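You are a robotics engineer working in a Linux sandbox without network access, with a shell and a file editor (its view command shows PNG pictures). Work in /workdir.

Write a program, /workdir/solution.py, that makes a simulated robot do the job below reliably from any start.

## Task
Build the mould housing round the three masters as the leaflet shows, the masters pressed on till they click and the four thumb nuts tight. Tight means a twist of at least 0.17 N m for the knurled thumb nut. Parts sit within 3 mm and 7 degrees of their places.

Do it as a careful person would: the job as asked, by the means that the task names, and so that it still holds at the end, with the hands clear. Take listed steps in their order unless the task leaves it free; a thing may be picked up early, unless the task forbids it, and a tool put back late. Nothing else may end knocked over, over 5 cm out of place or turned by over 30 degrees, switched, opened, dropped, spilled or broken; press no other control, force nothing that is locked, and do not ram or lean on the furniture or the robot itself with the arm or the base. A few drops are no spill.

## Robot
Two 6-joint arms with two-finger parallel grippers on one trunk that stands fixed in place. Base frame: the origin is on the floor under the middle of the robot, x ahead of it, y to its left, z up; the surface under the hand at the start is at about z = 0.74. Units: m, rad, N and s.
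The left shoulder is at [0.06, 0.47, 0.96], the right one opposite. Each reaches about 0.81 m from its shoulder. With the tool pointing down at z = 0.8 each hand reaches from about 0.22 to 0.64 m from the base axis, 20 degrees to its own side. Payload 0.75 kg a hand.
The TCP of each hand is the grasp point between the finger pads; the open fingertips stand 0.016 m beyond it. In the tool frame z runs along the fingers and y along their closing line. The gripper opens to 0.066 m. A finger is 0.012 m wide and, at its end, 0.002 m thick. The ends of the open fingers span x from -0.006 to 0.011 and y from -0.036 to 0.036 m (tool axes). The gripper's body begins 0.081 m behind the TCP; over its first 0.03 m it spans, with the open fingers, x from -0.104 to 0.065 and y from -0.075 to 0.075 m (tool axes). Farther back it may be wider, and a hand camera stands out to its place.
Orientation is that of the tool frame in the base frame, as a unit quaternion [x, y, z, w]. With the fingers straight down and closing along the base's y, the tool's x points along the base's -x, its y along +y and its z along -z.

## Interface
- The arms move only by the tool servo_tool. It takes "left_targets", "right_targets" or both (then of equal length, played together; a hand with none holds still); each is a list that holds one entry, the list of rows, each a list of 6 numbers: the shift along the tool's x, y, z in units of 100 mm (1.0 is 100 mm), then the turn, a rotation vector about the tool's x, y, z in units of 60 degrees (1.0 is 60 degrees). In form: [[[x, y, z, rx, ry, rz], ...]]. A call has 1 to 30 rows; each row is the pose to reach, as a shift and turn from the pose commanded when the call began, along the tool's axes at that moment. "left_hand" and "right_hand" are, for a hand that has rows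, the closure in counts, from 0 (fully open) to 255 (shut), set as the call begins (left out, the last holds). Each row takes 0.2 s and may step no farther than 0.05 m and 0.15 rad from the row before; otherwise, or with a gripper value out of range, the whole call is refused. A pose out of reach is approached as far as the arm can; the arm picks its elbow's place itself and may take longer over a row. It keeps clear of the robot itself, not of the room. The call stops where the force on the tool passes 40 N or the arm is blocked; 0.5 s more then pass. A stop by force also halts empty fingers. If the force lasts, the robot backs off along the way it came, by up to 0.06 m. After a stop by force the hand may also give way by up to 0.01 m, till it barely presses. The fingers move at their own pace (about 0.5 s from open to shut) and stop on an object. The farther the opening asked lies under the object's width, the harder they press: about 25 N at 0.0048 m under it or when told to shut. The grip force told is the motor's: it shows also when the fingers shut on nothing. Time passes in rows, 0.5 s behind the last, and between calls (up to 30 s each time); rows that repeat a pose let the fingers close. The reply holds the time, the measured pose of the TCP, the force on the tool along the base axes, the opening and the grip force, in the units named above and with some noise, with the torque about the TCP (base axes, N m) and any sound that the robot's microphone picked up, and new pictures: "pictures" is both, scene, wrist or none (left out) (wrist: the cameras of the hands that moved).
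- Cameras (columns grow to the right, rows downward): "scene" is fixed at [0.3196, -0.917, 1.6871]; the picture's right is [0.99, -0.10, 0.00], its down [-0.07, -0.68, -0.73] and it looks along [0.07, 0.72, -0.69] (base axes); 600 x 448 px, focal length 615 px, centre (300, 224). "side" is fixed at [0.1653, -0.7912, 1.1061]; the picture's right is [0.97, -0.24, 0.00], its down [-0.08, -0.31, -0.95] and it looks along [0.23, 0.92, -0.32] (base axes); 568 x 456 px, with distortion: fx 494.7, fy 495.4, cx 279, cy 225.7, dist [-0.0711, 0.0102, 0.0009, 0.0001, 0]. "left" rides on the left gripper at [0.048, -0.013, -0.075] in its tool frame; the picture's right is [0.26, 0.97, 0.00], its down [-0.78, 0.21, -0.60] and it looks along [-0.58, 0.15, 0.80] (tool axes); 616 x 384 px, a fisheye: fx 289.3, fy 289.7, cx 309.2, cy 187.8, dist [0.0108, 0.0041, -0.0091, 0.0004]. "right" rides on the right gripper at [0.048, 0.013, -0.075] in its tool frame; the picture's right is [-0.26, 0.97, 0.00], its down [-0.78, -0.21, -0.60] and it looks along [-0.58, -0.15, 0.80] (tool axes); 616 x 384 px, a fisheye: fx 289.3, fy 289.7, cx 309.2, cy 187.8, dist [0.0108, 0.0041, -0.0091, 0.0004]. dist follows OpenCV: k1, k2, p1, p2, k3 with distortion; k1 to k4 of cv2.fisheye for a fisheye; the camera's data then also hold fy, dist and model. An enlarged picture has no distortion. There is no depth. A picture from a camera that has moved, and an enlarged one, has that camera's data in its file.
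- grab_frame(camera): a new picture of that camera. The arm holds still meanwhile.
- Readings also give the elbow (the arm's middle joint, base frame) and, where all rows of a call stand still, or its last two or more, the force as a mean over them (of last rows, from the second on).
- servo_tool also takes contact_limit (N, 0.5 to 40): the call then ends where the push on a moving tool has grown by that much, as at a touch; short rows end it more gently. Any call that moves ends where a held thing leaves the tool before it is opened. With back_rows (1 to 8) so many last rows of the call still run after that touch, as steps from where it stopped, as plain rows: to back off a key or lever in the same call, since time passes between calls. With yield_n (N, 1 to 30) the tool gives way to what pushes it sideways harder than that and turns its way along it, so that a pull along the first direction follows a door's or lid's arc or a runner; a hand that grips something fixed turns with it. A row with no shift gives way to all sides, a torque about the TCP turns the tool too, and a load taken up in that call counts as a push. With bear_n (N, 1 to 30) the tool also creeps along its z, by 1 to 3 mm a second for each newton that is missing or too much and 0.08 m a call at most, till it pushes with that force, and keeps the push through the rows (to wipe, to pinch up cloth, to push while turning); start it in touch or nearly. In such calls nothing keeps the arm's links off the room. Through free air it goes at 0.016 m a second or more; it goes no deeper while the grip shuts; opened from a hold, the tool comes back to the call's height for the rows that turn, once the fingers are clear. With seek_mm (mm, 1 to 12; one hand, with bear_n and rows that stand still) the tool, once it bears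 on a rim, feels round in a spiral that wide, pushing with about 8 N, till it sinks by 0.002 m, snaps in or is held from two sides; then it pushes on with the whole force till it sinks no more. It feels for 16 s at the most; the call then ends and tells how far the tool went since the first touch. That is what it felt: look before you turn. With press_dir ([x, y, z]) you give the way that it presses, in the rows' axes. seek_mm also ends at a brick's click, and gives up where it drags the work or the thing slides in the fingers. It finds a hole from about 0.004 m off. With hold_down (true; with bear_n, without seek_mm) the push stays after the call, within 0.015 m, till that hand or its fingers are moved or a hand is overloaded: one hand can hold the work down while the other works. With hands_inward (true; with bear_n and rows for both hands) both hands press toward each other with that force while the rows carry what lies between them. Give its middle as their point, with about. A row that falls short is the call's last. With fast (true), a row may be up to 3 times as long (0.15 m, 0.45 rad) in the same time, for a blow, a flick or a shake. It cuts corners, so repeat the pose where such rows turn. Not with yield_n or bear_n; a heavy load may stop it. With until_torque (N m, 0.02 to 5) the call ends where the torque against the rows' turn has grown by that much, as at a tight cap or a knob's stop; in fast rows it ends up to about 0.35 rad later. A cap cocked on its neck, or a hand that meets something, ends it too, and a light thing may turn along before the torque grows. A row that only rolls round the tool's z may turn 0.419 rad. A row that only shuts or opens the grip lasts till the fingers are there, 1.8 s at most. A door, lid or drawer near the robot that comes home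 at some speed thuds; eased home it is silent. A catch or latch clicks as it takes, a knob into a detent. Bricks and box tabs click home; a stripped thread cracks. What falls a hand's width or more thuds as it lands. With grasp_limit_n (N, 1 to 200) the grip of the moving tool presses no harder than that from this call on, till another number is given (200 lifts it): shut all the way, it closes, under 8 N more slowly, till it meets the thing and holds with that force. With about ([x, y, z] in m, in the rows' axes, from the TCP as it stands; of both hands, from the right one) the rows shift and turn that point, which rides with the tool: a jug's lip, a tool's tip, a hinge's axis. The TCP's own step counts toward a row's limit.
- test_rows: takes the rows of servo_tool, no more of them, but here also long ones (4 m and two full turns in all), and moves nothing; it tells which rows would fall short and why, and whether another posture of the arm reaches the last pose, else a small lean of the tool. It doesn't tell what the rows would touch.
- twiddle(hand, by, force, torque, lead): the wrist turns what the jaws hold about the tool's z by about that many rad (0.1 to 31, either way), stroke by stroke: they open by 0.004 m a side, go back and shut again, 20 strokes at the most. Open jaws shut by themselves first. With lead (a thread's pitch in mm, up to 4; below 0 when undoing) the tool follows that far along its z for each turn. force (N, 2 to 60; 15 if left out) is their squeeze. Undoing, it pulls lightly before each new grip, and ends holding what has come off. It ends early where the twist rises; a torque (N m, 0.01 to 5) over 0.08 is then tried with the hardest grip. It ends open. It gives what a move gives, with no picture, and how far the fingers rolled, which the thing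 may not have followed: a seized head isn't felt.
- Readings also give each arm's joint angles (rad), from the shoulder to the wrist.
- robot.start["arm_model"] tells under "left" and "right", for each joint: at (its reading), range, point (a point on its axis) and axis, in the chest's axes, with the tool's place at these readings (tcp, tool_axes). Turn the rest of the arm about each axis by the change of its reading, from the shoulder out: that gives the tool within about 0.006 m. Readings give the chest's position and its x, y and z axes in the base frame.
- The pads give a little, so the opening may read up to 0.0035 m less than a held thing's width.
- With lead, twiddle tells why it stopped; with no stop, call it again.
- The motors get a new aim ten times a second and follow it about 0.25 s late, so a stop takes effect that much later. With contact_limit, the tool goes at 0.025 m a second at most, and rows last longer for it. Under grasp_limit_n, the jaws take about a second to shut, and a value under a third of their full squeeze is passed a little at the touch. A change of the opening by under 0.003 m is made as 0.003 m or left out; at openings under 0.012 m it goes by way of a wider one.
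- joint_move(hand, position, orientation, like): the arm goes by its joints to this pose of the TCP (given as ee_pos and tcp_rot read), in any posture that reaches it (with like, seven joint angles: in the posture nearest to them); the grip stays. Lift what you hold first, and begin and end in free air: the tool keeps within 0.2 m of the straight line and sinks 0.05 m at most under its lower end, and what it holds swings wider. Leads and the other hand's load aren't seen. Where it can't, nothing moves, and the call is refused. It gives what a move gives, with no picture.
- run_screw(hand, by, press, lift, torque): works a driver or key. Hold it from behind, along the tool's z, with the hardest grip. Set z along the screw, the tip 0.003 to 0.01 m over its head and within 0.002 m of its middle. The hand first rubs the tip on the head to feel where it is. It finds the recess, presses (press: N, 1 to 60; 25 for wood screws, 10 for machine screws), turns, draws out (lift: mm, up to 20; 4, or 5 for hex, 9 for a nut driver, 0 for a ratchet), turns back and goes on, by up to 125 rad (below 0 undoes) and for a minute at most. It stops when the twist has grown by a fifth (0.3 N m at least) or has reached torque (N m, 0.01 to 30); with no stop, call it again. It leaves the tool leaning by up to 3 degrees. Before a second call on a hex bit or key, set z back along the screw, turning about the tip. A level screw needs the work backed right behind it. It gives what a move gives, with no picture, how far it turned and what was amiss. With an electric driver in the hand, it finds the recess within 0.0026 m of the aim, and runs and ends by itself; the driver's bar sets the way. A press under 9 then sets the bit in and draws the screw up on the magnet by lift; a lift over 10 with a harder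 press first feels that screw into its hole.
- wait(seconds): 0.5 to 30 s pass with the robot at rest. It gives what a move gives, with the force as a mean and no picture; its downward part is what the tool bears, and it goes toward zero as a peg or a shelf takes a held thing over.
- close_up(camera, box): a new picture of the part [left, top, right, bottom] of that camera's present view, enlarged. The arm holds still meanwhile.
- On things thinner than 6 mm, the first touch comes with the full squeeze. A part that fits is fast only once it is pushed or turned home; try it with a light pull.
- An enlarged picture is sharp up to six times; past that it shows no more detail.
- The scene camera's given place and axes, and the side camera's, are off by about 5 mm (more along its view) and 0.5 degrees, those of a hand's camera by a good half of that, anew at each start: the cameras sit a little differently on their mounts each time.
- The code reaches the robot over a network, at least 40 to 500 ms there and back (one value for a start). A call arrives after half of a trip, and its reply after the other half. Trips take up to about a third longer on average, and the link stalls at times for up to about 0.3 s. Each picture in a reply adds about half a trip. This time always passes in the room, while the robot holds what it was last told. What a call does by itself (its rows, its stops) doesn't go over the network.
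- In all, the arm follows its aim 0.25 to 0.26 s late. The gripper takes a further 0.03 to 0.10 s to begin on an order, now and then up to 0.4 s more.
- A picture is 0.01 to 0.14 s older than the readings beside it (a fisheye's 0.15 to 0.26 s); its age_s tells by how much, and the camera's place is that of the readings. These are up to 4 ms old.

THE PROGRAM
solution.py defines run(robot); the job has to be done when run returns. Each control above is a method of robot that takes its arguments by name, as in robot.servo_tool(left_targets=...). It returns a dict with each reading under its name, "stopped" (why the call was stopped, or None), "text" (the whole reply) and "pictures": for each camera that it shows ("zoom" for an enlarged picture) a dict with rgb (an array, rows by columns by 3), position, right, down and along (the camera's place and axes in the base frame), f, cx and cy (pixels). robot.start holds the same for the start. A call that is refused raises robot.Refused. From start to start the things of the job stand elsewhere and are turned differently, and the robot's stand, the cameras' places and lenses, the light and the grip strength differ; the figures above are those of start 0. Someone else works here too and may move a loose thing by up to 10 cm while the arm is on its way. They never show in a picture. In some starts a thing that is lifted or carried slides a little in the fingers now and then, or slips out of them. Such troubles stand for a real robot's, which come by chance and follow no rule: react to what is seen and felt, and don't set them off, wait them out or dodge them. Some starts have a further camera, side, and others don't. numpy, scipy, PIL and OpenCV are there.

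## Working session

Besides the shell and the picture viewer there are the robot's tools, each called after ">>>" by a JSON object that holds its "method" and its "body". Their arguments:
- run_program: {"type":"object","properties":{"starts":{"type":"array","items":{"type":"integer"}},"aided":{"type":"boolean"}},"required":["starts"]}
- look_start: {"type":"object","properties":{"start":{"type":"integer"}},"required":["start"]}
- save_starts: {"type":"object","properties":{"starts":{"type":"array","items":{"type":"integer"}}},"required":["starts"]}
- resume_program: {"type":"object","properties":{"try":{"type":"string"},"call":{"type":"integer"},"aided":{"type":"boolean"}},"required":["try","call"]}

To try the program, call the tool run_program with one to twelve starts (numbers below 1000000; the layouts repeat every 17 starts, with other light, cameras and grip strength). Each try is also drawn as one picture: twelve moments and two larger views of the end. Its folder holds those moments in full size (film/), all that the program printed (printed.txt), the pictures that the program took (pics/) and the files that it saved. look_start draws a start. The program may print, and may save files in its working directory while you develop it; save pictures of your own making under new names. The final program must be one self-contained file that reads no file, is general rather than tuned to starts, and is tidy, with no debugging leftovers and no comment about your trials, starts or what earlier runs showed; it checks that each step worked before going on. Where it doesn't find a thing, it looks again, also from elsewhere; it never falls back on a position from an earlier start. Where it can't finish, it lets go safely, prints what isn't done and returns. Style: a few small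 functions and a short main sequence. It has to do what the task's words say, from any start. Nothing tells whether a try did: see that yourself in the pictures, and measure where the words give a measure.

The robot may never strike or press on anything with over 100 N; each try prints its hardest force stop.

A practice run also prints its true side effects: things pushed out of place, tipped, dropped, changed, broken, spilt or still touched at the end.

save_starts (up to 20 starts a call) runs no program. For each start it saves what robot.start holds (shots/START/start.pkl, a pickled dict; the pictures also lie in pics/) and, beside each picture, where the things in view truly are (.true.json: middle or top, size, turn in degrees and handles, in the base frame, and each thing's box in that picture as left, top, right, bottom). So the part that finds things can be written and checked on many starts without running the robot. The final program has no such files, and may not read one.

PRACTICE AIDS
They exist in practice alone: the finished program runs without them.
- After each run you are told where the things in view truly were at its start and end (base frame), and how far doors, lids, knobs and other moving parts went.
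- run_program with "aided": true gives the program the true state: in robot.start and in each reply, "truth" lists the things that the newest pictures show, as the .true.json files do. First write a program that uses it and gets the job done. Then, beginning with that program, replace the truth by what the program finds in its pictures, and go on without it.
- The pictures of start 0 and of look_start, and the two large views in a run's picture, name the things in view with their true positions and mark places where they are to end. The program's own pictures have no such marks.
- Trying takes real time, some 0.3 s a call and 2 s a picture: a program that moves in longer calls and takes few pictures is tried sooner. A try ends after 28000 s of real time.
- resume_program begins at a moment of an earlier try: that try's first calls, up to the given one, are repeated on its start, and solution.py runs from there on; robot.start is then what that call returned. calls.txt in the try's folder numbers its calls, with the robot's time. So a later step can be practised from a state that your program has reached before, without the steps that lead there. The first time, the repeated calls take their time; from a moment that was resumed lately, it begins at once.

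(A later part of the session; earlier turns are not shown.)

```bash
cd /workdir && cat src/a_math.py src/ba_shapes.py src/bb_kit.py
```

```text
import contextlib
import functools
import itertools

import cv2
import numpy as np
from scipy.spatial import ConvexHull
from scipy.spatial.transform import Rotation

MM = 0.001
DEG = np.pi / 180
UP = np.array([0.0, 0.0, 1.0])


class Trouble(Exception):
    """A step did not work out."""


# ---------------------------------------------------------------- rigid motions

def unit(v):
    v = np.asarray(v, float)
    return v / np.maximum(np.linalg.norm(v, axis=-1, keepdims=True), 1e-12)


def pose(p=(0, 0, 0), R=np.eye(3)):
    """The 4 x 4 matrix of a place and a rotation; stacks of either give a stack."""
    p = np.asarray(p, float)
    T = np.zeros(np.broadcast_shapes(p.shape[:-1], R.shape[:-2]) + (4, 4))
    T[..., :3, :3], T[..., :3, 3], T[..., 3, 3] = R, p, 1
    return T


def shift(x=0.0, y=0.0, z=0.0):
    return pose(np.stack(np.broadcast_arrays(x, y, z), -1))


def turn(vector):
    vector = np.asarray(vector, float)
    return pose(R=Rotation.from_rotvec(vector.reshape(-1, 3)).as_matrix().reshape(vector.shape + (3,)))


def rot_x(a):
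    return turn(np.multiply.outer(a, (1, 0, 0)))


def rot_y(a):
    return turn(np.multiply.outer(a, (0, 1, 0)))


def rot_z(a):
    return turn(np.multiply.outer(a, (0, 0, 1)))


def inv(T):
    R = np.swapaxes(T[..., :3, :3], -1, -2)
    return pose(-(R @ T[..., :3, 3:])[..., 0], R)


def apply(T, points):
    points = np.asarray(points, float)
    if points.ndim == 1:
        return T[..., :3, :3] @ points + T[..., :3, 3]
    return points @ np.swapaxes(T[..., :3, :3], -1, -2) + T[..., None, :3, 3]


def about(point, T):
    """The motion T, made about a point instead of the origin."""
    return pose(point) @ T @ pose(-np.asarray(point))


def to_vector(T):
    """Shift and rotation vector of a pose."""
    turns = Rotation.from_matrix(T[..., :3, :3].reshape(-1, 3, 3)).as_rotvec()
    return np.concatenate([T[..., :3, 3], turns.reshape(T.shape[:-2] + (3,))], -1)


def from_vector(v):
    return pose(v[..., :3], turn(v[..., 3:])[..., :3, :3])


def between(A, B, shares):
    """Poses at these shares of the straight way from A to B."""
    return A @ from_vector(np.multiply.outer(shares, to_vector(inv(A) @ B)))


def gap(A, B):
    """Distance and angle between two poses."""
    v = to_vector(inv(A) @ B)
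    return np.linalg.norm(v[..., :3], axis=-1), np.linalg.norm(v[..., 3:], axis=-1)


def swing(a, b):
    """The shortest turn that takes direction a to direction b."""
    return turn(unit(np.cross(a, b)) * np.arctan2(np.linalg.norm(np.cross(a, b)), np.dot(a, b)))


def wrap(a, period=2 * np.pi):
    return (a + period / 2) % period - period / 2


def best_of(options):
    """The option whose first entry is the greatest."""
    return max(options, key=lambda option: option[0])


def doubt(shift_mm, turn_deg):
    """Covariance of a pose from its standard deviations, one for all axes or one for each."""
    return np.diag(np.r_[np.ones(3) * shift_mm * MM, np.ones(3) * turn_deg * DEG] ** 2)


def seen_from(T, spread):
    """A covariance given along the base's axes, along those of a pose."""
    turned = np.kron(np.eye(2), T[:3, :3].T)
    return turned @ spread @ turned.T


# ---------------------------------------------------------------- shapes

class Solid:
    """A convex body, kept as its bounding planes."""

    def __init__(self, points):
        hull = ConvexHull(points)
        self.planes = np.unique(hull.equations.round(6), axis=0)
        self.corners, self.facets = hull.points[hull.vertices], hull.points[hull.simplices]
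        self.middle = self.corners.mean(0)
        self.radius = np.linalg.norm(self.corners - self.middle, axis=1).max()

    def distance(self, points):
        return (points @ self.planes[:, :3].T + self.planes[:, 3]).max(-1)

    def skin(self, step):
        """Points all over the surface, no more than about a step apart."""
        points = []
        for a, b, c in self.facets:
            n = int(max(np.linalg.norm([a - b, b - c, c - a], axis=1)) / step) + 1
            u, v = np.nonzero(np.add.outer(np.arange(n + 1), np.arange(n + 1)) <= n)
            points.append(a + np.outer(u, b - a) / n + np.outer(v, c - a) / n)
        points = np.concatenate([self.corners] + points)
        return points[np.unique(np.floor(points / step), axis=0, return_index=True)[1]]

    def hides(self, eye, points, grow):
        """Which of the points cannot be seen from the eye because of this body."""
        sight = points - eye
        to_middle = self.middle - eye
        along = np.clip(sight @ to_middle / (sight * sight).sum(1), 0, 1)
        near = np.linalg.norm(along[:, None] * sight - to_middle, axis=1) < self.radius + 2 * abs(grow)
        rate = sight[near] @ self.planes[:, :3].T
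        rate[np.abs(rate) < 1e-12] = 1e-12
        meet = (grow - self.planes[:, :3] @ eye - self.planes[:, 3]) / rate
        enter = np.where(rate < 0, meet, 0).max(1)
        near[near] = enter < np.minimum(np.where(rate > 0, meet, 1).min(1), 1)
        return near


EDGE = np.dtype([("at", float, 3), ("along", float, 3), ("face", float, 3), ("other", float, 3),
                 ("kind", int), ("tone", int)])
SMOOTH, CREASE, MARK = range(3)
TONES = ("any", "white", "red", "orange", "purple", "brass", "blue", "black")


def edge_points(starts, ends, faces, others, kind, tone, step):
    """Points strung along straight edges, each with the normals of the two faces that meet there."""
    length = np.linalg.norm(ends - starts, axis=1)
    count = np.where(length > 1e-6, np.maximum(np.round(length / step), 1), 0).astype(int)
    which = np.repeat(np.arange(len(count)), count)
    share = (np.arange(len(which)) - np.repeat(np.cumsum(count) - count, count) + 0.5) / count[which]
    edges = np.zeros(len(which), EDGE)
    edges["at"] = starts[which] + share[:, None] * (ends - starts)[which]
    edges["along"] = unit(ends - starts)[which]
    edges["face"], edges["other"] = faces[which], others[which]
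    if kind is None:
        kind = np.where((edges["face"] * edges["other"]).sum(1) < 0.93, CREASE, SMOOTH)
    edges["kind"], edges["tone"] = kind, TONES.index(tone)
    return edges


def loft(rings, tone="any", step=1.5 * MM, foot=True):
    """Edges of the closed surface through a stack of anticlockwise rings, the lowest first."""
    rings = np.asarray(rings, float)
    ahead = np.roll(rings, -1, 1)
    sides = unit(np.cross(ahead[1:] - rings[:-1], rings[1:] - ahead[:-1]))
    cap = np.broadcast_to([0, 0, 1.0], (1,) + rings.shape[1:])
    faces = np.concatenate([-cap, sides, cap])
    first = 0 if foot else 1
    around = [a[first:].reshape(-1, 3) for a in (rings, ahead, faces[1:], faces[:-1])]
    upward = [a.reshape(-1, 3) for a in (rings[:-1], rings[1:], sides, np.roll(sides, 1, 1))]
    return np.concatenate([edge_points(*lines, None, tone, step) for lines in (around, upward)])


def mark(ring, facing=1, tone="any", step=1.5 * MM):
    """Edges of a patch or an opening in a level face that looks up (1) or down (-1)."""
    ahead = np.roll(ring, -1, 0)
    normal = np.broadcast_to([0, 0, float(facing)], ring.shape)
    return edge_points(ring, ahead, normal, unit(np.cross(ahead - ring, [0, 0, 1.0])), MARK, tone, step)


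def ring(outline, z, at=(0, 0)):
    """A level ring in metres from an outline, a height and a middle in millimetres."""
    outline = np.asarray(outline, float) + at
    return np.c_[outline, np.full(len(outline), z)] * MM


def circle(radius, sides=36):
    angle = np.arange(sides) * 2 * np.pi / sides
    return radius * np.c_[np.cos(angle), np.sin(angle)]


def oblong(x, y, corner=0.0):
    """Outline of a rectangle with these half sizes and this corner radius."""
    signs = np.array([[1, 1], [-1, 1], [-1, -1], [1, -1]])
    if not corner:
        return signs * [x, y]
    arcs = [np.roll(circle(corner, 20), -5 * k, 0)[:6] for k in range(4)]
    return np.concatenate([sign * [x - corner, y - corner] + arc for sign, arc in zip(signs, arcs)])


def prism(outline, low, high, at=(0, 0)):
    return np.array([ring(outline, low, at), ring(outline, high, at)])


def lathe(profile, sides=36, at=(0, 0)):
    return np.array([ring(circle(radius, sides), z, at) for radius, z in profile])


class Shape:
    """Edges to be matched in pictures, and convex bodies for what hides or hits what."""

    def __init__(self, edges, bodies):
        self.edges = np.concatenate(edges) if edges else np.zeros(0, EDGE)
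        self.solids = [Solid(np.reshape(points, (-1, 3))) for points in bodies]
        self.corners = np.concatenate([solid.corners for solid in self.solids])

    def distance(self, points):
        return np.min([solid.distance(points) for solid in self.solids], 0)

    @functools.cache
    def skin(self, step):
        points = np.concatenate([solid.skin(step) for solid in self.solids])
        return points[self.distance(points) > -0.5 * MM]

    def hides(self, eye, points, grow):
        hidden = np.zeros(len(points), bool)
        for solid in self.solids:
            hidden |= solid.hides(eye, points, grow)
        return hidden


# ---------------------------------------------------------------- the kit, in millimetres

STUDS = np.array([[-45, 75], [-45, -75], [45, 75], [45, -75]])
STUD_TOP, POCKET_DEPTH, BOARD_DEPTH, TABLE_DEPTH = 57.3, 3, 12, 23
PEG_PITCH, PEG_TOP = 40, 6.2
FINGERTIP, PINCH = np.array([3.75, 0, 15.5]) * MM, np.array([3.75, 0, 14.5]) * MM


def plate_shape():
    edges = [mark(ring(oblong(67.5, 97.5, 5), 0), 1, "white", 3 * MM),
             mark(ring(oblong(3.25, 54.75), 0, (-62.5, 0)), 1, "red", 3 * MM)]
    bodies = [prism(oblong(67.5, 97.5), -BOARD_DEPTH, 0)]
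    for at in STUDS:
        edges.append(mark(ring(oblong(12.88, 12.88), 0, at), 1, "any", 3 * MM))
        stud = [(2.5, 0), (2.5, STUD_TOP - 6), (2.5, STUD_TOP - 1.5), (1.3, STUD_TOP)]
        edges += [loft(lathe(part, 20, at), step=step * MM, foot=False) for part, step in ((stud[:2], 3), (stud[1:], 0.5))]
        bodies.append(lathe(stud[::2], 8, at))
    for y in (-PEG_PITCH, 0, PEG_PITCH):
        peg = [(3, 0), (3, PEG_TOP - 1), (2, PEG_TOP)]
        edges.append(loft(lathe(peg, 20, (0, y))))
        bodies.append(lathe(peg[:2], 8, (0, y)))
    return Shape(edges, bodies)


def master_shape(tone, *pieces):
    """A master from pieces, each a profile and its number of sides, with the hole in its foot."""
    hole = mark(ring(circle(3.5, 24), pieces[0][0][0][1]), -1)
    return Shape([loft(lathe(profile, sides), tone) for profile, sides in pieces] + [hole],
                 [lathe(profile, min(sides, 18)) for profile, sides in pieces])


def post_shape():
    side = np.r_[[[11.88, -2.9], [5.95, -2.9], [5.95, 2.9], [11.88, 2.9]], oblong(11.88, 11.88, 1.3)[:6]]
    outline = np.concatenate([side @ np.linalg.matrix_power([[0, 1], [-1, 0]], k) for k in range(4)])
    bores = [mark(ring(circle(3.5, 24), 23.9 * end), end) for end in (1, -1)]
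    corners = [prism(oblong(4.49, 4.49), -23.9, 23.9, at) for at in oblong(7.39, 7.39)]
    return Shape([loft(prism(outline, -23.9, 23.9))] + bores, [prism(oblong(5.95, 5.95), -23.9, 23.9)] + corners)


def wall_shape(half_length):
    slab = prism(oblong(2, half_length), -22, 22)
    return Shape([loft(slab, "blue")], [slab])


def frame_shape():
    edges = [loft(prism(oblong(57, 87, 4), -3, 3), "any", 3 * MM)]
    for face in (1, -1):
        edges.append(mark(ring(oblong(33.2, 63.2, 2.5), 3 * face), face, "any", 3 * MM))
        edges += [mark(ring(circle(3.9, 24), 3 * face, at), face) for at in STUDS]
    bars = [prism(oblong(12, 87), -3, 3, (x, 0)) for x in (45, -45)]
    return Shape(edges, bars + [prism(oblong(57, 12), -3, 3, (0, y)) for y in (75, -75)])


def nut_shape():
    disc, collar = lathe([(12.3, -2.5), (12.3, 6.5)]), lathe([(6, -6.5), (6, -2.5)])
    bores = [mark(ring(circle(2.73, 24), 6.5 * end), end) for end in (1, -1)]
    return Shape([loft(disc, "brass"), loft(collar, "brass")] + bores, [disc[:, ::2], collar[:, ::3]])


def finger_rings(half_opening, side):
    """Cross-sections of a finger in the tool's axes, from its root to its tip."""
    sections = [(-76, -22, 22, 5, 29), (-58, -30, 30, 6, 29), (-25, -15.6, 17, 3.55, 18), (15.5, -1.2, 8.7, -0.35, 1.5)]
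    rings = []
    for z, left, right, inner, outer in sections:
        outline = np.array([[right, outer], [left, outer], [left, inner], [right, inner]]) + (0, half_opening)
        rings.append(ring((outline * (1, side))[::side], z))
    return np.array(rings)


def block(x, y, z):
    return np.array(list(itertools.product(x, y, z))) * MM


@functools.cache
def finger_shape(half_opening):
    fingers = [finger_rings(half_opening, side) for side in (1, -1)]
    return Shape([loft(rings[2:], "black", foot=False) for rings in fingers],
                 [rings[k:k + 2] for rings in fingers for k in (2, 1, 0)])


def palm_shape():
    """The fingers' rail, both camera housings and the wrist."""
    rail = np.r_[block((-23, 23), (-77, 77), (-73, -112)), block((-40, 30), (-30, 30), (-85, -112))]
    cube = np.r_[block((20, 66), (-26, 26), (-86,)), block((52,), (-26, 26), (-98, -73))]
    box = np.r_[block((-122, -40), (-23, 23), (-110, -141)), block((-106,), (-23, 23), (-93,))]
    return Shape([], [rail, cube, box, block((-40, 40), (-40, 40), (-110, -240))])


PLATE, PALM = plate_shape(), palm_shape()


def grasps(width, points, angles, spin=0, roll=0, risk=0):
    """Tool poses that pinch a part at these points across its y (turned by spin and roll), leaned by these angles."""
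    turned = rot_z(spin * DEG) @ rot_x(roll * DEG)
    return [(pose(np.array(point) * MM) @ turned @ rot_y(np.pi + side * angle * DEG) @ pose(-PINCH), width * MM, risk)
            for point in points for angle in angles for side in ((1, -1) if angle % 180 else (1,))]


class Kind:
    """A kind of part: its shape about its middle, the turns that leave it the same, how it lies and how it is held."""

    def __init__(self, name, shape, tone, spins, flips, rests, holds, topple=0, leans=()):
        self.name, self.shape, self.tone, self.round = name, shape, tone, spins == 24
        self.spins, self.flips, self.stances, self.topple = spins, flips, rests, topple
        self.likes = (rot_z(np.arange(spins) * 2 * np.pi / spins) @ rot_y(np.arange(flips) * np.pi)[:, None]).reshape(-1, 4, 4)
        self.rests = [self.grounded(rot_y(tilt * DEG) @ rot_z(spin * DEG)) for tilt, spin in rests]
        self.grasps, self.widths, self.risks = map(np.array, zip(*holds))
        self.lies = [rot_z(np.arange(0, 360 // (flips if tilt % 180 else spins), 15) * DEG) @ rot_y(tilt * DEG) @ rot_z(spin * DEG)
                     for tilt, spin in rests + [(lean, 0) for lean in leans]]
        self.half = np.abs(shape.corners).max(0)

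    def grounded(self, T):
        return shift(z=-apply(T, self.shape.corners)[:, 2].min()) @ T


def wall_kind(name, half_length, places):
    holds = grasps(4, [(0, y, 12) for y in places], (0, 15, 30, 40, 50, 60, 68), 90)
    return Kind(name, wall_shape(half_length), "blue", 2, 2, [(0, 0), (90, 0)], holds)


ANGLES = (0, 15, 30, 45, 60, 75, 90, 105, 120, 140)
EGG_PROFILE = [(12.2, -17), (12.2, -7), (12.94, -5), (12.94, -1), (12.5, 3), (11.1, 7), (9.84, 10), (7.8, 13),
               (5.6, 15), (3.55, 16.3), (1, 17)]
EGG = Kind("egg", master_shape("orange", (EGG_PROFILE, 36)), "orange", 24, 1, [(0, 0), (105, 0)],
           grasps(25, [(0, 0, -9)], ANGLES), 24)
CONE = Kind("cone", master_shape("red", ([(12, -18), (12, -7.7), (3.3, 17), (2.6, 18)], 36)), "red", 24, 1,
            [(0, 0), (109, 0)], grasps(24, [(0, 0, -11.5)], ANGLES), 26)
CRYSTAL = Kind("crystal", master_shape("purple", ([(11.1, -18), (11.1, -10.1)], 36), ([(13, -10.1), (13, 6.9), (0.3, 18)], 6)),
               "purple", 6, 1, [(0, 0), (90, 90)],
               grasps(22.5, [(0, 0, -5)], ANGLES[:-1]) + grasps(26, [(0, 0, -3)], ANGLES[3:], 90), 20)
POST = Kind("post", post_shape(), "any", 4, 2, [(0, 0), (90, 0)],
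            grasps(24, [(0, 0, 9)], (0, 15, 30, 40, 50, 60, 75, 90)) + grasps(32.6, [(0, 0, 9)], (30, 40, 50), 45, risk=3)
            + grasps(48, [(0, 0, 0)], (0, 15, 30, 45), roll=90, risk=1), 10)
LONG_WALL, SHORT_WALL = wall_kind("long wall", 68, (-52, -26, 0, 26, 52)), wall_kind("short wall", 38, (-20, 0, 20))
FRAME = Kind("frame", frame_shape(), "black", 2, 2, [(0, 0)],
             grasps(24, [(0, 75, -0.5)], (0, 15, 30)) + grasps(24, [(45, y, -0.5) for y in (-20, 0, 20)], (0, 15, 30), 90))
NUT = Kind("nut", nut_shape(), "brass", 24, 1, [(0, 0), (90, 0), (180, 0)],
           grasps(24.6, [(0, 0, 1)], (0, 15, 30, 40, 50, 60, 90, 130, 180)), 24, leans=(28, 55))
MASTERS = EGG, CRYSTAL, CONE
KIT = {FRAME: 1, LONG_WALL: 2, SHORT_WALL: 2, EGG: 1, CRYSTAL: 1, CONE: 1, NUT: 4, POST: 4}
```

```bash
cd /workdir && cat src/d_arm.py src/g_bench.py
```

```text
# ---------------------------------------------------------------- arms

UPPER_ARM, ELBOW_OFFSET, FOREARM, HAND = 0.3, 0.05955, 0.3, 0.19975
JOINT_LOW = np.array([-2.9, -1.7, 0.33, -2.7, 0.2, -2.95])
JOINT_HIGH = np.array([2.9, 1.25, 3.0, 2.7, 2.12, 2.95])
FRICTION = np.array([[4, 2, 9, 3, 3, 4], [0, 22, 0, 0, 0, 0]]) * 1e-3
WEIGHT = np.array([[0, 2, -6, 0, -2, 0], [0, -52, 0, 0, 0, 0]]) * 1e-3
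STIFFNESS = np.array([43, 265, 227, 10.4, 37, 10.4])
OPENING, SIDE_LIMIT = 66 * MM, 0.56


def forward(shoulder, q):
    """Tool pose at these six joint angles."""
    q = np.moveaxis(q, -1, 0)
    elbow = pose(shoulder) @ rot_z(q[0]) @ rot_y(q[1]) @ shift(ELBOW_OFFSET, 0, UPPER_ARM)
    wrist = elbow @ rot_y(q[2]) @ rot_z(q[3]) @ shift(z=FOREARM)
    return wrist @ rot_y(q[4]) @ rot_z(q[5]) @ shift(z=HAND)


def backward(shoulder, T):
    """Joint angles for a tool pose, with the elbow up."""
    x, y, z = np.moveaxis(T[..., :3, 3] - HAND * T[..., :3, 2] - shoulder, -1, 0)
    upper, slant = np.hypot(ELBOW_OFFSET, UPPER_ARM), np.arctan2(ELBOW_OFFSET, UPPER_ARM)
    bend = np.arccos(np.clip((x * x + y * y + z * z - upper ** 2 - FOREARM ** 2) / (2 * upper * FOREARM), -1, 1))
    waist = np.arctan2(y, x)
    lift = np.arctan2(np.hypot(x, y), z) - np.arctan2(FOREARM * np.sin(bend), upper + FOREARM * np.cos(bend)) - slant
    R = inv(rot_z(waist) @ rot_y(lift + bend + slant)) @ T
    return np.stack([waist, lift, bend + slant, np.arctan2(R[..., 1, 2], R[..., 0, 2]),
                     np.arccos(np.clip(R[..., 2, 2], -1, 1)), np.arctan2(R[..., 2, 1], -R[..., 2, 0])], -1)


def corrected(shoulder, T, errors):
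    """Where the tool truly is at a reading, given the errors of the joints' zeros and of the shoulder's place."""
    return forward(shoulder + errors[6:], backward(shoulder, T) + errors[:6])


def hand_down(p, roll=0.0, lean=0.0, heading=0.0):
    """The tool pointing down, its camera toward the robot; then rolled, and leaned toward a heading."""
    return pose(p) @ rot_z(heading) @ rot_y(-lean) @ rot_z(roll - heading) @ rot_y(np.pi)


class Arm:
    """One arm. All poses are true ones: the readings and commands are corrected by the joints' offsets."""

    def __init__(self, robot, name):
        self.robot, self.name, self.reply = robot, name, robot.start
        self.side = 1 if name == "left" else -1
        self.shoulder = np.array([0.06, 0.47 * self.side, 0.96])
        self.errors, self.droop, self.held, self.hold, self.heard = np.zeros(9), np.zeros(6), None, None, ""
        self.aim, self.adrift, self.unlucky = self.reading(), True, []
        self.lens = View(robot.start["pictures"][name])
        self.eye = inv(self.aim) @ self.lens.T

    def reading(self):
        turned = Rotation.from_quat(self.reply[self.name + "_tcp_rot"]).as_matrix()
        return pose(self.reply[self.name + "_ee_pos"], turned)

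    def corrected(self, T):
        return corrected(self.shoulder, T, self.errors)

    @property
    def tool(self):
        return self.corrected(self.reading())

    @property
    def target(self):
        return self.corrected(self.aim)

    @property
    def width(self):
        return self.reply[self.name + "_width"]

    @property
    def load(self):
        return self.reply[self.name + "_force"][2]

    @property
    def holding(self):
        return self.held is not None and self.width > 0.35 * self.held.kind.widths.min()

    @property
    def fingers(self):
        return finger_shape(round(self.width / 2 / MM))

    def joints(self, T):
        return backward(self.shoulder + self.errors[6:], T) - self.errors[:6]

    def slack(self, T):
        """How far the joints stay from their limits, and the wrist from the table's side; below zero is out of reach."""
        q = self.joints(T)
        beside = SIDE_LIMIT - abs(T[..., 1, 3] - HAND * T[..., 1, 2])
        return np.minimum(np.minimum(q - JOINT_LOW, JOINT_HIGH - q).min(-1), 10 * beside)

    def play(self, poses, opening=None, **options):
        """Command a run of poses, one for each row; tells whether it ran to its end."""
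        if opening is not None:
            options[self.name + "_hand"] = int(round(255 * np.clip(1 - opening / OPENING, 0, 1)))
        stops = np.r_[[self.aim], forward(self.shoulder, self.joints(np.reshape(poses, (-1, 4, 4))))]
        steps, angles = gap(stops[:-1], stops[1:])
        counts = np.maximum(steps / 0.048, angles / 0.145).astype(int) + 1
        aims = np.concatenate([between(a, b, np.arange(1, n + 1) / n) for a, b, n in zip(stops, stops[1:], counts)])
        for part in np.array_split(aims, (len(aims) + 20) // 21):
            rows = to_vector(inv(self.aim) @ part) / np.repeat([0.1, np.pi / 3], 3)
            self.take(self.robot.servo_tool(**{self.name + "_targets": [rows.tolist()]}, **options))
            if self.reply["stopped"]:
                self.aim, self.adrift = self.reading(), True
                return False
            self.aim = part[-1]
        return True

    def take(self, reply):
        self.reply = reply
        self.heard += " ".join(line for line in reply["text"].splitlines() if line.startswith("heard"))

    def drive(self, joints, opening=None, **options):
        return self.play(forward(self.shoulder + self.errors[6:], joints + self.errors[:6]), opening, **options)

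    def follow(self, poses, opening=None, rest=1, free=True):
        """Go through poses, commanding each joint ahead by as much as friction and weight hold it back."""
        q = self.joints(np.r_[[self.tool], poses])
        reach = np.hypot(*(poses[:, :3, 3] - HAND * poses[:, :3, 2] - self.shoulder)[:, :2].T)[:, None]
        friction, weight = (base + reach * rate for base, rate in (FRICTION, WEIGHT))
        sense = np.tanh(np.diff(q, axis=0) / 0.004)
        ahead = q[1:] + friction * sense + weight + self.droop
        done = self.drive(np.r_[ahead, ahead[[-1] * rest]], opening)
        if done and free and len(poses) > 4:
            self.droop += np.clip(q[-1] - self.joints(self.tool), -0.01, 0.01) * (0, 0.3, 0.3, 0, 0.2, 0)
        return done

    def rates(self, point):
        """How a point on the tool moves, and how the tool turns, for each joint."""
        tool = self.tool
        moved = forward(self.shoulder + self.errors[6:], self.joints(tool) + self.errors[:6] + 1e-6 * np.eye(6))
        return np.c_[apply(moved, point) - apply(tool, point), to_vector(moved @ inv(tool))[:, 3:]].T / 1e-6

    def grip(self, opening):
        return self.play(self.target, opening)

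    def zero(self):
        """Make the commanded pose a known one."""
        turned = Rotation.from_matrix(self.aim[:3, :3]).as_quat()
        self.take(self.robot.joint_move(hand=self.name, position=self.aim[:3, 3].tolist(), orientation=turned.tolist(),
                                        like=list(self.reply[self.name + "_joint angles"])))
        self.adrift = False

    def way(self, start, end, step=0.04, angle=0.13):
        """Poses along the even motion of all joints from one pose to another."""
        shoulder = self.shoulder + self.errors[6:]
        q = backward(shoulder, np.array([start, end]))
        count = 1
        while True:
            poses = forward(shoulder, np.linspace(q[0], q[1], count + 1))
            steps, angles = gap(poses[:-1], poses[1:])
            excess = max(steps.max() / step, angles.max() / angle)
            if excess <= 1:
                return poses[1:]
            count = int(np.ceil(count * excess))

    def view(self, picture):
        """A picture from this hand's camera, with the camera's true place and the fingers in front of it."""
        view = View(picture)
        view.read, view.T, view.screens = self.reading(), self.tool @ self.eye, [(self.fingers, self.tool)]
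        return view

    def look(self, points=None, margin=12):
        """A picture, enlarged round the points if some are given."""
        if points is None:
            return self.view(self.robot.grab_frame(camera=self.name)["pictures"][self.name])
        pixels = np.clip(self.lens.project(apply(inv(self.tool @ self.eye), points)), 0, self.lens.size)
        distance = np.linalg.norm(np.mean(points, 0) - (self.tool @ self.eye)[:3, 3])
        half = np.clip(max(np.ptp(pixels, axis=0).max() / 2 + margin, 13 / distance), 55, 170)
        middle = np.clip((pixels.min(0) + pixels.max(0)) / 2, half, self.lens.size - half)
        box = [int(edge) for edge in np.r_[middle - half, middle + half]]
        return self.view(self.robot.close_up(camera=self.name, box=box)["pictures"]["zoom"])


# ---------------------------------------------------------------- moving about

class Bench:
    """The two arms and what is known of the things before them."""

    def __init__(self, robot):
        self.robot, self.arms = robot, [Arm(robot, name) for name in ("left", "right")]
        self.things, self.slots, self.blind, self.calibration = [], leaflet(), True, None
        self.board = self.plate = shift(0.47, 0, PLATE_HEIGHT)

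    def move_plate(self, T):
        for thing in self.things:
            if thing.slot is not None:
                thing.T = T @ inv(self.plate) @ thing.T
        self.plate = T

    def other(self, arm):
        return self.arms[arm is self.arms[0]]

    def relief(self, *without, also=()):
        held = [arm.held for arm in self.arms]
        things = [thing for thing in self.things if thing not in without and thing not in held]
        return Relief(self.board, self.plate, things + list(also), self.leaflet_edge(), self.blind)

    def leaflet_edge(self):
        """How far the hands may go toward the leaflet, all along the board: farther where a part lies out there."""
        y = np.arange(-0.6, 0.6, 0.01)
        edge = np.full_like(y, LEAFLET_EDGE * MM)
        for thing in self.things:
            x, middle = apply(inv(self.board), thing.T[:3, 3])[:2]
            edge = np.maximum(edge, min(x + 0.035, 0.21) - 0.4 * np.maximum(abs(y - middle) - 0.03, 0))
        return y, edge


def screens(bench, T, thing=None):
    """What may hide a thing at a pose: the racks, other things close to it, and the fingers that hold it."""
    near = [t for t in bench.things if t is not thing and np.linalg.norm(t.T[:3, 3] - T[:3, 3]) < 0.13]
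    hands = [(arm.fingers, arm.tool) for arm in bench.arms if thing and arm.held is thing]
    return [(t.kind.shape, t.T) for t in near] + [(FITTINGS, bench.board)] + hands


def load_points(arm):
    points = hand_points(round(arm.width / 2 / MM))
    if arm.held is None:
        return points
    return np.r_[points, apply(arm.hold, arm.held.kind.shape.skin(4 * MM))]


def rest_pose(arm):
    return hand_down((0.22, 0.44 * arm.side, 1.0))


def raised(arm, T, height):
    """A pose this much higher, drawn in toward the shoulder as far as the arm's reach demands."""
    inward = unit((arm.shoulder - T[:3, 3]) * (1, 1, 0))
    poses = pose(height * UP + np.outer(np.arange(0, 0.1, 0.005), inward)) @ T
    return poses[np.argmax(arm.slack(poses) > 0.02)]


def route(bench, arm, goal):
    """A clear way to a pose: straight by the joints, or over the top."""
    relief, points, start = bench.relief(), load_points(arm), arm.tool
    best, far = (0, None), np.hypot(*(goal - start)[:2, 3]) > 0.04
    least = [max(bench.board[2, 3] + LOOSE_TOP - apply(T, points)[:, 2].min(), 0) * far for T in (start, goal)]
    for rise, drop in np.add(sorted(itertools.product((0, 0.03, 0.06, 0.1, 0.16), repeat=2), key=sum), least):
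        stops = [start] + [raised(arm, T, h) for T, h in ((start, rise), (goal, drop)) if h] + [goal]
        fine = np.concatenate([arm.way(a, b, 8 * MM, 0.05) for a, b in zip(stops, stops[1:])])
        room = relief.room(fine, points)
        inner = relief.room(shift(z=-10 * MM) @ fine, points)[4:-4]
        level = room.min() and room.min() + min(inner, default=3)
        if level > best[0]:
            best = level, stops
        if level >= min(room[0], room[-1]) + 3:
            break
    if not best[0]:
        raise Trouble("no clear way for the " + arm.name + " arm")
    return np.concatenate([arm.way(a, b) for a, b in zip(best[1], best[1][1:])])


def travel(bench, arm, goal, opening=None):
    if not arm.follow(route(bench, arm, goal), opening, 2) or gap(arm.tool, goal)[0] > 28 * MM:
        raise Trouble("the " + arm.name + " arm was stopped on its way")


def park(bench, arm):
    if gap(arm.tool, rest_pose(arm))[0] > 0.03:
        travel(bench, arm, rest_pose(arm))
    if arm.adrift:
        arm.zero()


def viewpoints(bench, arm, point, distances, leans=(0, 20, 40)):
    """Poses within reach and clear of everything in which the camera sees a point just past the fingertips."""
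    heading = np.arctan2(*(point - arm.shoulder)[1::-1])
    poses = np.array([hand_down((0, 0, 0), heading + roll * DEG, lean * DEG, heading + side * DEG)
                      for roll in range(-150, 151, 30) for lean in leans for side in (-50, 0, 50)[lean == 0:3 - (lean == 0)]])
    sight = unit(FINGERTIP - arm.eye[:3, 3])
    poses = np.concatenate([pose(point - apply(poses, arm.eye[:3, 3] + distance * sight)) @ poses for distance in distances])
    poses = poses[arm.slack(poses) > 0.08]
    return poses[bench.relief().room(shift(z=-10 * MM) @ poses, load_points(arm)) == 3]


def find_plate(bench, arm):
    """Look down from one place after another till the plate is seen, stripe and all."""
    for x, y, roll in [(0.3, 0.15, 0), (0.4, 0.2, -0.4), (0.28, 0.05, 0.3), (0.36, 0.33, -0.8), (0.42, 0.1, -1.2)]:
        T = hand_down((x, y * arm.side, 1.06), roll * arm.side, 0.15, -0.7 * arm.side)
        if arm.slack(T) < 0:
            continue
        travel(bench, arm, T)
        view = arm.look()
        guess = spot_plate(view)
        fits = [sight_plate(view, guess @ rot_z(half_turn)) for half_turn in (0, np.pi)]
        stripes = [apply(fit.T, np.linspace((-62.5, -50, 0), (-62.5, 50, 0), 21) * MM) for fit in fits]
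        reds = [(view.clear(s) & (tone_level(view.sample(view.pixels(s)), "red") > 30)).sum() for s in stripes]
        if max(reds) > 7 and fits[np.argmax(reds)].support > 0.55:
            return fits[np.argmax(reds)].T
    raise Trouble("the base plate is not found")


def calibrate(bench, arm, count=8):
    """Sight the plate from postures that differ as much as possible, and solve for the arm's errors."""
    poses = viewpoints(bench, arm, bench.plate[:3, 3], (0.21, 0.26), (0, 15, 30, 45))
    joints = arm.joints(poses) * (3, 3, 3, 2, 2, 1)
    chosen = [np.argmin(abs(joints[:, 5]))]
    while len(chosen) < count:
        chosen.append(np.linalg.norm(joints[:, None] - joints[chosen], axis=2).min(1).argmax())
    views = []
    for T in poses[sorted(chosen, key=lambda k: joints[k, 5])]:
        travel(bench, arm, T)
        views.append(arm.look(apply(arm.tool, arm.fingers.corners[arm.fingers.corners[:, 2] > 0]), 35))
    fits = [sight_plate(view, bench.plate) for view in views]
    good = [(view, fit) for view, fit in zip(views, fits) if fit.support > 0.55]
    if len(good) < count / 2 + 1:
        raise Trouble("the plate is seen too seldom to calibrate the " + arm.name + " arm")
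    for view, fit in good:
        bench.calibration.add(arm, view, fit)
    bench.calibration.eyes[bench.arms.index(arm)] = fit_fingers(arm, views[::3])
    bench.calibration.solve()
    bench.board = bench.plate = bench.calibration.plate


def overview(bench, arm, x, y, distance=0.3):
    """A wide picture round a place of the board, as much from above as the arm can."""
    poses = viewpoints(bench, arm, apply(bench.board, (x * MM, y * MM, -BOARD_DEPTH * MM)), (distance,), (0, 12, 24, 36))
    if not len(poses):
        return []
    cameras = poses @ arm.eye
    cost = 3 * cameras[:, 2, 2] + abs(cameras[:, 0, 0]) + 0.2 * abs(arm.joints(poses) - arm.joints(arm.tool)).max(1)
    travel(bench, arm, poses[cost.argmin()], OPENING)
    return [arm.look()]
```

```bash
cd /workdir && cat src/c_vision.py src/e_calib.py src/f_scene.py
```

```text
# ---------------------------------------------------------------- pictures

class View:
    """A picture and its camera; T takes the camera's axes (right, down, along) to the base frame."""

    def __init__(self, picture):
        self.rgb = picture["rgb"]
        axes = np.c_[picture["right"], picture["down"], picture["along"]]
        self.T = pose(picture["position"], Rotation.from_matrix(axes).as_matrix())
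        self.focal = np.array([picture["f"], picture.get("fy", picture["f"])])
        self.centre = np.array([picture["cx"], picture["cy"]]) - 0.5
        self.fisheye = picture.get("model") == "fisheye"
        self.dist = picture.get("dist", np.zeros(4))
        self.size = np.array(self.rgb.shape[1::-1])
        self.screens, self.slopes = [], {}

    def bend(self, a):
        k = self.dist
        if self.fisheye:
            return a * (1 + a ** 2 * (k[0] + a ** 2 * (k[1] + a ** 2 * (k[2] + a ** 2 * k[3]))))
        return a * (1 + a ** 2 * (k[0] + a ** 2 * k[1]))

    def project(self, points):
        """Pixels of points given in the camera's axes."""
        off = np.maximum(np.hypot(points[..., 0], points[..., 1]), 1e-9)
        if self.fisheye:
            a = np.minimum(np.arctan2(off, points[..., 2]), 1.4)
        else:
            a = np.minimum(off / np.maximum(points[..., 2], 1e-6), 1.7)
        return points[..., :2] * (self.bend(a) / off)[..., None] * self.focal + self.centre

    def pixels(self, points):
        return self.project(apply(inv(self.T), points))

    def rays(self, pixels):
        """Directions in the base frame in which these pixels look."""
        flat = (np.asarray(pixels, float) - self.centre) / self.focal
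        bent = np.maximum(np.linalg.norm(flat, axis=-1, keepdims=True), 1e-9)
        a = bent
        for _ in range(5):
            a = a + bent - self.bend(a)
        a = a if self.fisheye else np.arctan(a)
        return np.concatenate([flat / bent * np.sin(a), np.cos(a)], -1) @ self.T[:3, :3].T

    def ground(self, pixels, height):
        """Where the pixels' rays meet a level plane."""
        rays = self.rays(pixels)
        return self.T[:3, 3] + rays * (height - self.T[2, 3]) / np.minimum(rays[..., 2:], -1e-3)

    def inside(self, pixels, margin=3):
        return ((pixels > margin) & (pixels < self.size - 1 - margin)).all(-1)

    def sample(self, pixels, image=None):
        image = self.rgb if image is None else image
        grid = np.asarray(pixels, np.float32).reshape(len(pixels), -1, 2)
        colours = cv2.remap(image, grid, None, cv2.INTER_LINEAR, borderMode=cv2.BORDER_REPLICATE)
        return colours.reshape(pixels.shape[:-1] + image.shape[2:]).astype(np.float32)

    def shows(self, grid, screens=()):
        """Where a fine grid of points is not hidden."""
        coarse = grid[1::3, 1::3]
        seen = self.clear(coarse.reshape(-1, 3), screens, 3 * MM).reshape(coarse.shape[:2]).astype(np.uint8)
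        return cv2.resize(seen, grid.shape[1::-1], interpolation=cv2.INTER_NEAREST) > 0

    def slope(self, tone, blur):
        """The gradient of a tone's level, or of the brightness."""
        if (tone, blur) not in self.slopes:
            blurred = cv2.GaussianBlur(self.rgb.astype(np.float32), (0, 0), 0.7 * blur)
            level = tone_level(blurred, TONES[tone]) if tone else blurred.mean(2)
            self.slopes[tone, blur] = np.dstack(np.gradient(level)[::-1]) * blur
        return self.slopes[tone, blur]

    def clear(self, points, screens=(), grow=1.0 * MM):
        """Which points of the base frame are in the picture and not behind one of the screens."""
        seen = self.inside(self.pixels(points))
        for shape, T in list(screens) + self.screens:
            back = inv(T)
            seen[seen] = ~shape.hides(apply(back, self.T[:3, 3]), apply(back, points[seen]), grow)
        return seen


def tone_level(colours, tone):
    """How much of a tone the colours have, on about the scale of the grey levels."""
    r, g, b = np.moveaxis(colours, -1, 0)
    light = 40 + (r + g + b) / 3
    if tone == "white":
        return np.minimum(np.minimum(r, g), b)
    if tone == "black":
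        return -1.5 * np.maximum(np.maximum(r, g), b)
    excess = {"red": r - np.maximum(g, b), "orange": r - b, "purple": (r + b) / 2 - g,
              "brass": (r + g) / 2 - b, "blue": b - r}[tone]
    return 120 * excess / light


def visible_edges(view, shape, T, screens=(), limit=500):
    """The shape's edge points that show in the view, their pixels and their outward normals there."""
    edges, eye = shape.edges, apply(inv(T), view.T[:3, 3])
    sight = unit(eye - edges["at"])
    a, b = (sight * edges["face"]).sum(1), (sight * edges["other"]).sum(1)
    outline = (a > 0) != (b > 0)
    shows = np.choose(edges["kind"], [outline, (a > 0) | (b > 0), a > 0.1])
    shows &= np.abs((sight * edges["along"]).sum(1)) < 0.97
    edges, outline = edges[shows], outline[shows]
    shows = view.clear(apply(T, edges["at"]), screens)
    shows[shows] = ~shape.hides(eye, edges["at"][shows], -0.15 * MM)
    keep = np.flatnonzero(shows)[::int(shows.sum() // limit) + 1]
    edges = edges[keep]
    edges["tone"][~outline[keep] & (edges["kind"] == CREASE) & (edges["tone"] != 1)] = 0
    local = inv(view.T) @ T
    at = view.project(apply(local, edges["at"]))
    normal = unit(view.project(apply(local, edges["at"] + 0.1 * MM * edges["along"])) - at) @ [[0, -1], [1, 0]]
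    outward = np.where((edges["kind"] == MARK)[:, None] | (edges["tone"] == 1)[:, None],
                       edges["other"], edges["face"] + edges["other"])
    outward = view.project(apply(local, edges["at"] + 0.1 * MM * outward)) - at
    return edges, at, normal * np.where((outward * normal).sum(1) < 0, -1, 1)[:, None]


def edge_strength(view, edges, at, normal, reach):
    """Contrast across each edge point, for every pixel from -reach to reach along its normal."""
    steps = np.arange(-reach - 1, reach + 2)
    line = at[:, None] + steps[:, None] * normal[:, None]
    side = normal[:, None, ::-1] * [1, -1]
    colours = sum(view.sample(line + k * side) for k in (-1.5, 0, 1.5)) / 3
    strength = np.linalg.norm(colours[:, 2:] - colours[:, :-2], axis=2) / np.sqrt(3)
    for tone in set(edges["tone"]) - {0}:
        mine = edges["tone"] == tone
        level = tone_level(colours[mine], TONES[tone])
        strength[mine] = np.maximum(level[:, :-2] - level[:, 2:], 0)
    return strength * view.inside(line[:, 1:-1], 1)


def edge_peaks(strength, count=4):
    """Offsets and weights of the strongest steps in each row."""
    left, mid, right = strength[:, :-2], strength[:, 1:-1], strength[:, 2:]
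    height = np.where((mid > left) & (mid >= right) & (mid > 4), mid, 0)
    offset = np.arange(mid.shape[1]) - mid.shape[1] // 2 + 0.5 * (right - left) / np.maximum(2 * mid - left - right, 1e-3)
    best = np.argsort(-height, 1)[:, :count]
    height = np.take_along_axis(height, best, 1)
    return np.take_along_axis(offset, best, 1), height ** 2 / (height ** 2 + 15 ** 2)


def edge_rates(view, T, points, normal):
    """How far the edge points move along their normals for each small motion of the pose."""
    local = inv(view.T) @ T
    at = view.project(apply(local, points))
    moves = [np.broadcast_to(axis, points.shape) for axis in np.eye(3)] + [np.cross(axis, points) for axis in np.eye(3)]
    moved = view.project(apply(local, points + 1e-5 * np.array(moves)))
    return ((moved - at) * normal).sum(2).T / 1e-5


class Fit:
    """A pose found in pictures: support is the share of the edge points that were seen where expected."""

    def __init__(self, T, support=0.0, count=0, information=None):
        self.T, self.support, self.count, self.information = T, support, count, information


def fit_pose(views, shape, T, spread, screens=(), reaches=(14, 7, 4)):
    """Refine a shape's pose on its edges; spread is the doubt (6 x 6 covariance) in its own axes."""
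    prior, expected = np.linalg.inv(spread), T
    for reach in reaches:
        rates, offsets, weights, tones = [], [], [], []
        for view in views:
            edges, at, normal = visible_edges(view, shape, T, screens)
            if len(edges):
                offset, weight = edge_peaks(edge_strength(view, edges, at, normal, reach))
                rates.append(edge_rates(view, T, edges["at"], normal))
                offsets.append(offset)
                weights.append(weight)
                tones.append(edges["tone"])
        if sum(map(len, rates)) < 12:
            return Fit(expected, information=prior)
        rates, offsets, weights, tones = map(np.concatenate, (rates, offsets, weights, tones))
        drift, step = to_vector(inv(expected) @ T), np.zeros(6)
        for width in np.geomspace(reach / 2.5, max(reach / 8, 0.6), 7):
            miss = offsets - (rates @ step)[:, None]
            share = weights * np.exp(-0.5 * (miss / width) ** 2)
            share /= share.sum(1, keepdims=True) + 0.1
            trust = share.sum(1) / (2.5 * width) ** 2
            information = rates.T @ (rates * trust[:, None])
            pull = rates.T @ (share * offsets).sum(1) / (2.5 * width) ** 2
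            step = np.linalg.solve(information + prior, pull - prior @ drift)
        T = T @ from_vector(step)
    leeway = np.maximum(0.3 * MM * np.linalg.norm(rates[:, :3], axis=1), 1)[:, None]
    found = (weights * np.exp(-0.5 * ((offsets - (rates @ step)[:, None]) / leeway) ** 2)).max(1)
    support = np.average(found, weights=np.where((tones == 0) & (leeway[:, 0] > 1), 0.3, 1))
    return Fit(T, support, len(rates), information)


def slid(views, shape, T, slides, blur, screens=()):
    """How well a shape's edges match after the best of some shifts, and its pose then."""
    score, count = np.zeros(len(slides)), 20
    for view in views:
        edges, at, normal = visible_edges(view, shape, T, screens, 150)
        offsets = view.pixels(T[:3, 3] + slides) - view.pixels(T[:3, 3])
        count += len(edges)
        for tone in set(edges["tone"]):
            mine = edges["tone"] == tone
            pixels = at[mine] + offsets[:, None]
            fall = -(view.sample(pixels, view.slope(tone, blur)) * normal[mine]).sum(2)
            score += (np.clip(fall if tone else 0.6 * abs(fall), 0, 20 if tone else 10) * view.inside(pixels)).sum(1)
    return score.max() / count, pose(slides[score.argmax()]) @ T


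def nudged(view, shape, guesses, reach):
    """The guess whose edges match best when it is slid across the picture by up to reach pixels."""
    stride, middle = max(reach // 18, 2), guesses[0][:3, 3]
    rays = view.rays(view.pixels(middle) + np.mgrid[-reach:reach + 1:stride, -reach:reach + 1:stride].reshape(2, -1).T)
    slides = view.T[:3, 3] + rays * np.linalg.norm(middle - view.T[:3, 3]) - middle
    return best_of(slid([view], shape, T, slides, stride) for T in guesses)[1]


# ---------------------------------------------------------------- calibration on the base plate

PLATE_HEIGHT = 0.763
BENCH_LOW, BENCH_HIGH = np.array([0.2, -0.45]), np.array([0.8, 0.6])


def spot_plate(view, grain=3 * MM):
    """A first guess at the plate: a white oblong with a red stripe, on green."""
    x, y = np.ix_(*(np.arange(low, high, grain) for low, high in zip(BENCH_LOW, BENCH_HIGH)))
    grid = np.stack(np.broadcast_arrays(x, y, PLATE_HEIGHT), -1)
    colours, seen = view.sample(view.pixels(grid)), view.shows(grid)
    r, g, b = np.moveaxis(colours, -1, 0)
    green = g - (r + b) / 2 > 0.08 * (g + 40)
    red = tone_level(colours, "red") > 40
    white = (colours.min(2) > 0.6 * np.percentile(g[seen], 90)) & ~green
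    maps = [np.float32(seen * (mask - 0.4)) for mask in (white, green, red)]
    offsets = np.mgrid[-45:46, -45:46].transpose(1, 2, 0) * grain / MM
    best = (-np.inf, None)
    for yaw in np.arange(0, 360, 6) * DEG:
        x, y = np.moveaxis(offsets @ rot_z(yaw)[:2, :2], -1, 0)
        outside = np.maximum(abs(x) - 67.5, abs(y) - 97.5)
        patches = [(outside < -3) & (outside > -22), (outside > 3) & (outside < 22), (abs(x + 62) < 5) & (abs(y) < 55)]
        score = sum(weight * cv2.filter2D(image, -1, np.float32(patch / patch.sum()))
                    for weight, image, patch in zip((1, 1, 0.7), maps, patches))
        if score.max() > best[0]:
            at = BENCH_LOW + np.array(np.unravel_index(score.argmax(), score.shape)) * grain
            best = score.max(), shift(*at, PLATE_HEIGHT) @ rot_z(yaw)
    return best[1]


def sight_plate(view, guess):
    """Fit the plate in a picture from a camera whose place is still some degrees off."""
    sight = guess[:3, 3] - view.T[:3, 3]
    guesses = [pose(sight * farther) @ about(guess[:3, 3], turn(unit(sight) * roll * DEG)) @ guess
               for farther in (0, -0.05, 0.05) for roll in range(-8, 9, 2)]
    start = nudged(view, PLATE, guesses, int(0.14 * view.focal[0]))
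    return fit_pose([view], PLATE, start, doubt(20, 8), reaches=(24, 14, 7, 4))


def fit_fingers(arm, views):
    """Find the camera's true place on the hand from how the fingers look."""
    for view in views:
        view.T, view.screens = arm.eye, []
    starts = [shift(z=z * MM) for z in (0, -4, 4, -8, 8)]
    fits = [fit_pose(views, arm.fingers, nudged(views[0], arm.fingers, [T], 40), doubt(4, 0.002), reaches=(14, 7, 4, 4))
            for T in starts]
    best = max(fits, key=lambda fit: fit.support)
    if best.support < 0.4:
        raise Trouble("the fingers are not seen")
    return inv(best.T) @ arm.eye


class Calibration:
    """The errors of both arms and the plate's pose, from sightings of the plate."""

    SPREAD = np.r_[np.full(6, 0.03), np.full(3, 1.5 * MM), 0.15 * MM, 0.15 * MM, 0.4 * MM, np.full(3, 0.004)]

    def __init__(self, arms, plate):
        self.arms, self.eyes = arms, [arm.eye for arm in arms]
        self.sightings = [[] for _ in arms]
        self.x = np.r_[plate[:3, 3], np.arctan2(plate[1, 0], plate[0, 0]), np.zeros(15 * len(arms))]

    @property
    def plate(self):
        return pose(self.x[:3]) @ rot_z(self.x[3])

    @staticmethod
    def eye(first, errors):
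        return about(FINGERTIP, from_vector(errors[9:])) @ first

    def add(self, arm, view, fit):
        seen = inv(view.T) @ fit.T
        spread = np.linalg.inv(fit.information + np.linalg.inv(doubt(20, 8))) + doubt(0.25, 0.07)
        self.sightings[self.arms.index(arm)].append((view.read, seen, np.linalg.cholesky(np.linalg.inv(spread)).T))

    def misses(self, x):
        plate, own = pose(x[:3]) @ rot_z(x[3]), x[4:].reshape(-1, 15)
        parts = [(own / self.SPREAD).ravel(), [(x[2] - PLATE_HEIGHT) / 0.005]]
        for arm, eye, errors, sightings in zip(self.arms, self.eyes, own, self.sightings):
            if sightings:
                read, seen, weight = map(np.array, zip(*sightings))
                camera = corrected(arm.shoulder, read, errors[:9]) @ self.eye(eye, errors)
                parts.append((weight @ to_vector(inv(plate) @ camera @ seen)[..., None]).ravel())
        return np.concatenate(parts)

    def solve(self, rounds=4):
        for softness in np.geomspace(30, 2.5, rounds):
            miss = self.misses(self.x)
            rates = np.array([self.misses(self.x + 1e-6 * step) - miss for step in np.eye(len(self.x))]).T / 1e-6
            weight = 1 / np.hypot(1, miss / softness)
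            self.x = self.x - np.linalg.solve(rates.T @ (rates * weight[:, None]), rates.T @ (miss * weight))
        for arm, eye, errors in zip(self.arms, self.eyes, self.x[4:].reshape(-1, 15)):
            arm.errors, arm.eye = errors[:9], self.eye(eye, errors)


# ---------------------------------------------------------------- the scene and what may hit what

BOARD, TABLE_EDGE, LEAFLET_EDGE = (-185, 115, 340), -225, 160
RACKS = [(SHORT_WALL, -85), (SHORT_WALL, -30), (LONG_WALL, 25), (LONG_WALL, 80)]
RACK_Y, FRAME_REST = -225, (40, 230)
HOMES = [(FRAME, shift(*np.array([*FRAME_REST, 3]) * MM))] + [(kind, shift(x * MM, RACK_Y * MM, 10 * MM)) for kind, x in RACKS]
TALLEST, LOOSE_TOP = 70 * MM, 48 * MM
STAND_FRONT, STAND_TOP = 0.183, 0.846


def fittings_shape():
    """The wooden blocks that hold the walls and the rails under the frame, in the plate's axes."""
    blocks = [prism(oblong(4.7, 5.8), -BOARD_DEPTH, 0, (x + 7.2 * a, RACK_Y + 0.72 * b * kind.half[1] / MM))
              for kind, x in RACKS for a in (1, -1) for b in (1, -1)]
    rails = [prism(oblong(60, 6), -BOARD_DEPTH, 0, np.add(FRAME_REST, (0, y))) for y in (40, -40)]
    return Shape([], blocks + rails)


FITTINGS = fittings_shape()


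class Thing:
    def __init__(self, kind, T):
        self.kind, self.T, self.slot = kind, T, None

    @property
    def corners(self):
        return apply(self.T, self.kind.shape.corners)


def ground_height(x, y):
    """Height of the board or the table at places given in the plate's axes."""
    on_board = (x > BOARD[0] * MM) & (x < BOARD[1] * MM) & (abs(y) < BOARD[2] * MM)
    return -np.where(on_board, BOARD_DEPTH, TABLE_DEPTH) * MM


class Relief:
    """A height map of everything in the way, widened by each of a few margins."""

    LOW, SIZE, MARGINS = np.array([-0.45, -0.6]), (850, 1200), (1, 3, 7)

    def __init__(self, board, plate, things, leaflet_edge, blind):
        self.back = inv(board)
        x, y = np.ix_(*(low + np.arange(n) * MM for low, n in zip(self.LOW, self.SIZE)))
        self.heights = np.float32(ground_height(x, y))
        for shape, T in [(PLATE, plate), (FITTINGS, board)] + [(thing.kind.shape, thing.T) for thing in things]:
            self.stamp(apply(self.back @ T, shape.skin(0.7 * MM)))
        self.ground = self.heights.copy()
        if blind:
            self.heights[:] = TALLEST + 20 * MM
        stand = board[0, 0] * x + board[0, 1] * y + board[0, 3] < STAND_FRONT
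        self.heights[stand] = np.maximum(self.heights[stand], STAND_TOP - board[2, 3])
        self.heights = np.maximum(self.heights, np.float32(2.5 * (x - np.interp(y, *leaflet_edge)) - TABLE_DEPTH * MM))
        discs = [cv2.getStructuringElement(cv2.MORPH_ELLIPSE, (2 * m + 1,) * 2) for m in self.MARGINS]
        self.maps = [cv2.dilate(self.heights, disc) for disc in discs]

    def cells(self, points):
        cells = ((points[..., :2] - self.LOW) / MM + 0.5).astype(np.int32)
        return np.clip(cells[..., 0], 0, self.SIZE[0] - 1), np.clip(cells[..., 1], 0, self.SIZE[1] - 1)

    def stamp(self, points):
        np.maximum.at(self.heights, self.cells(points), np.float32(points[:, 2]))

    def dropped(self, shape, T):
        """A pose moved up or down till the shape lies on what is under it."""
        points = apply(self.back @ T, shape.skin(3 * MM))
        return shift(z=np.sort(self.ground[self.cells(points)] - points[:, 2])[-4]) @ T

    def room(self, poses, points):
        """For each pose, with how many of the margins the points that ride on it stay clear."""
        levels, points = [np.zeros(0, int)], np.float32(points)
        for k in range(0, len(poses), 200):
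            moved = apply(np.float32(self.back @ poses[k:k + 200]), points)
            which, low = np.nonzero((moved[..., 2] < TALLEST + 21 * MM) | (moved[..., 0] > LEAFLET_EDGE * MM))
            cells, height = self.cells(moved[which, low]), moved[which, low, 2]
            levels.append(sum(np.bincount(which, height <= heights[cells], len(moved)) == 0 for heights in self.maps))
        return np.concatenate(levels)


@functools.cache
def hand_points(half_opening):
    """Points on the hand, those of the palm set out a little."""
    palm = [solid.skin(step * MM) for solid, step in zip(PALM.solids, (10, 8, 10, 30))]
    palm = [points + 3 * MM * unit(points - solid.middle) for points, solid in zip(palm, PALM.solids)]
    fingers = [solid.skin(step * MM) for solid, step in zip(finger_shape(half_opening).solids, (4, 8, 12) * 2)]
    return np.concatenate(fingers + palm)
```

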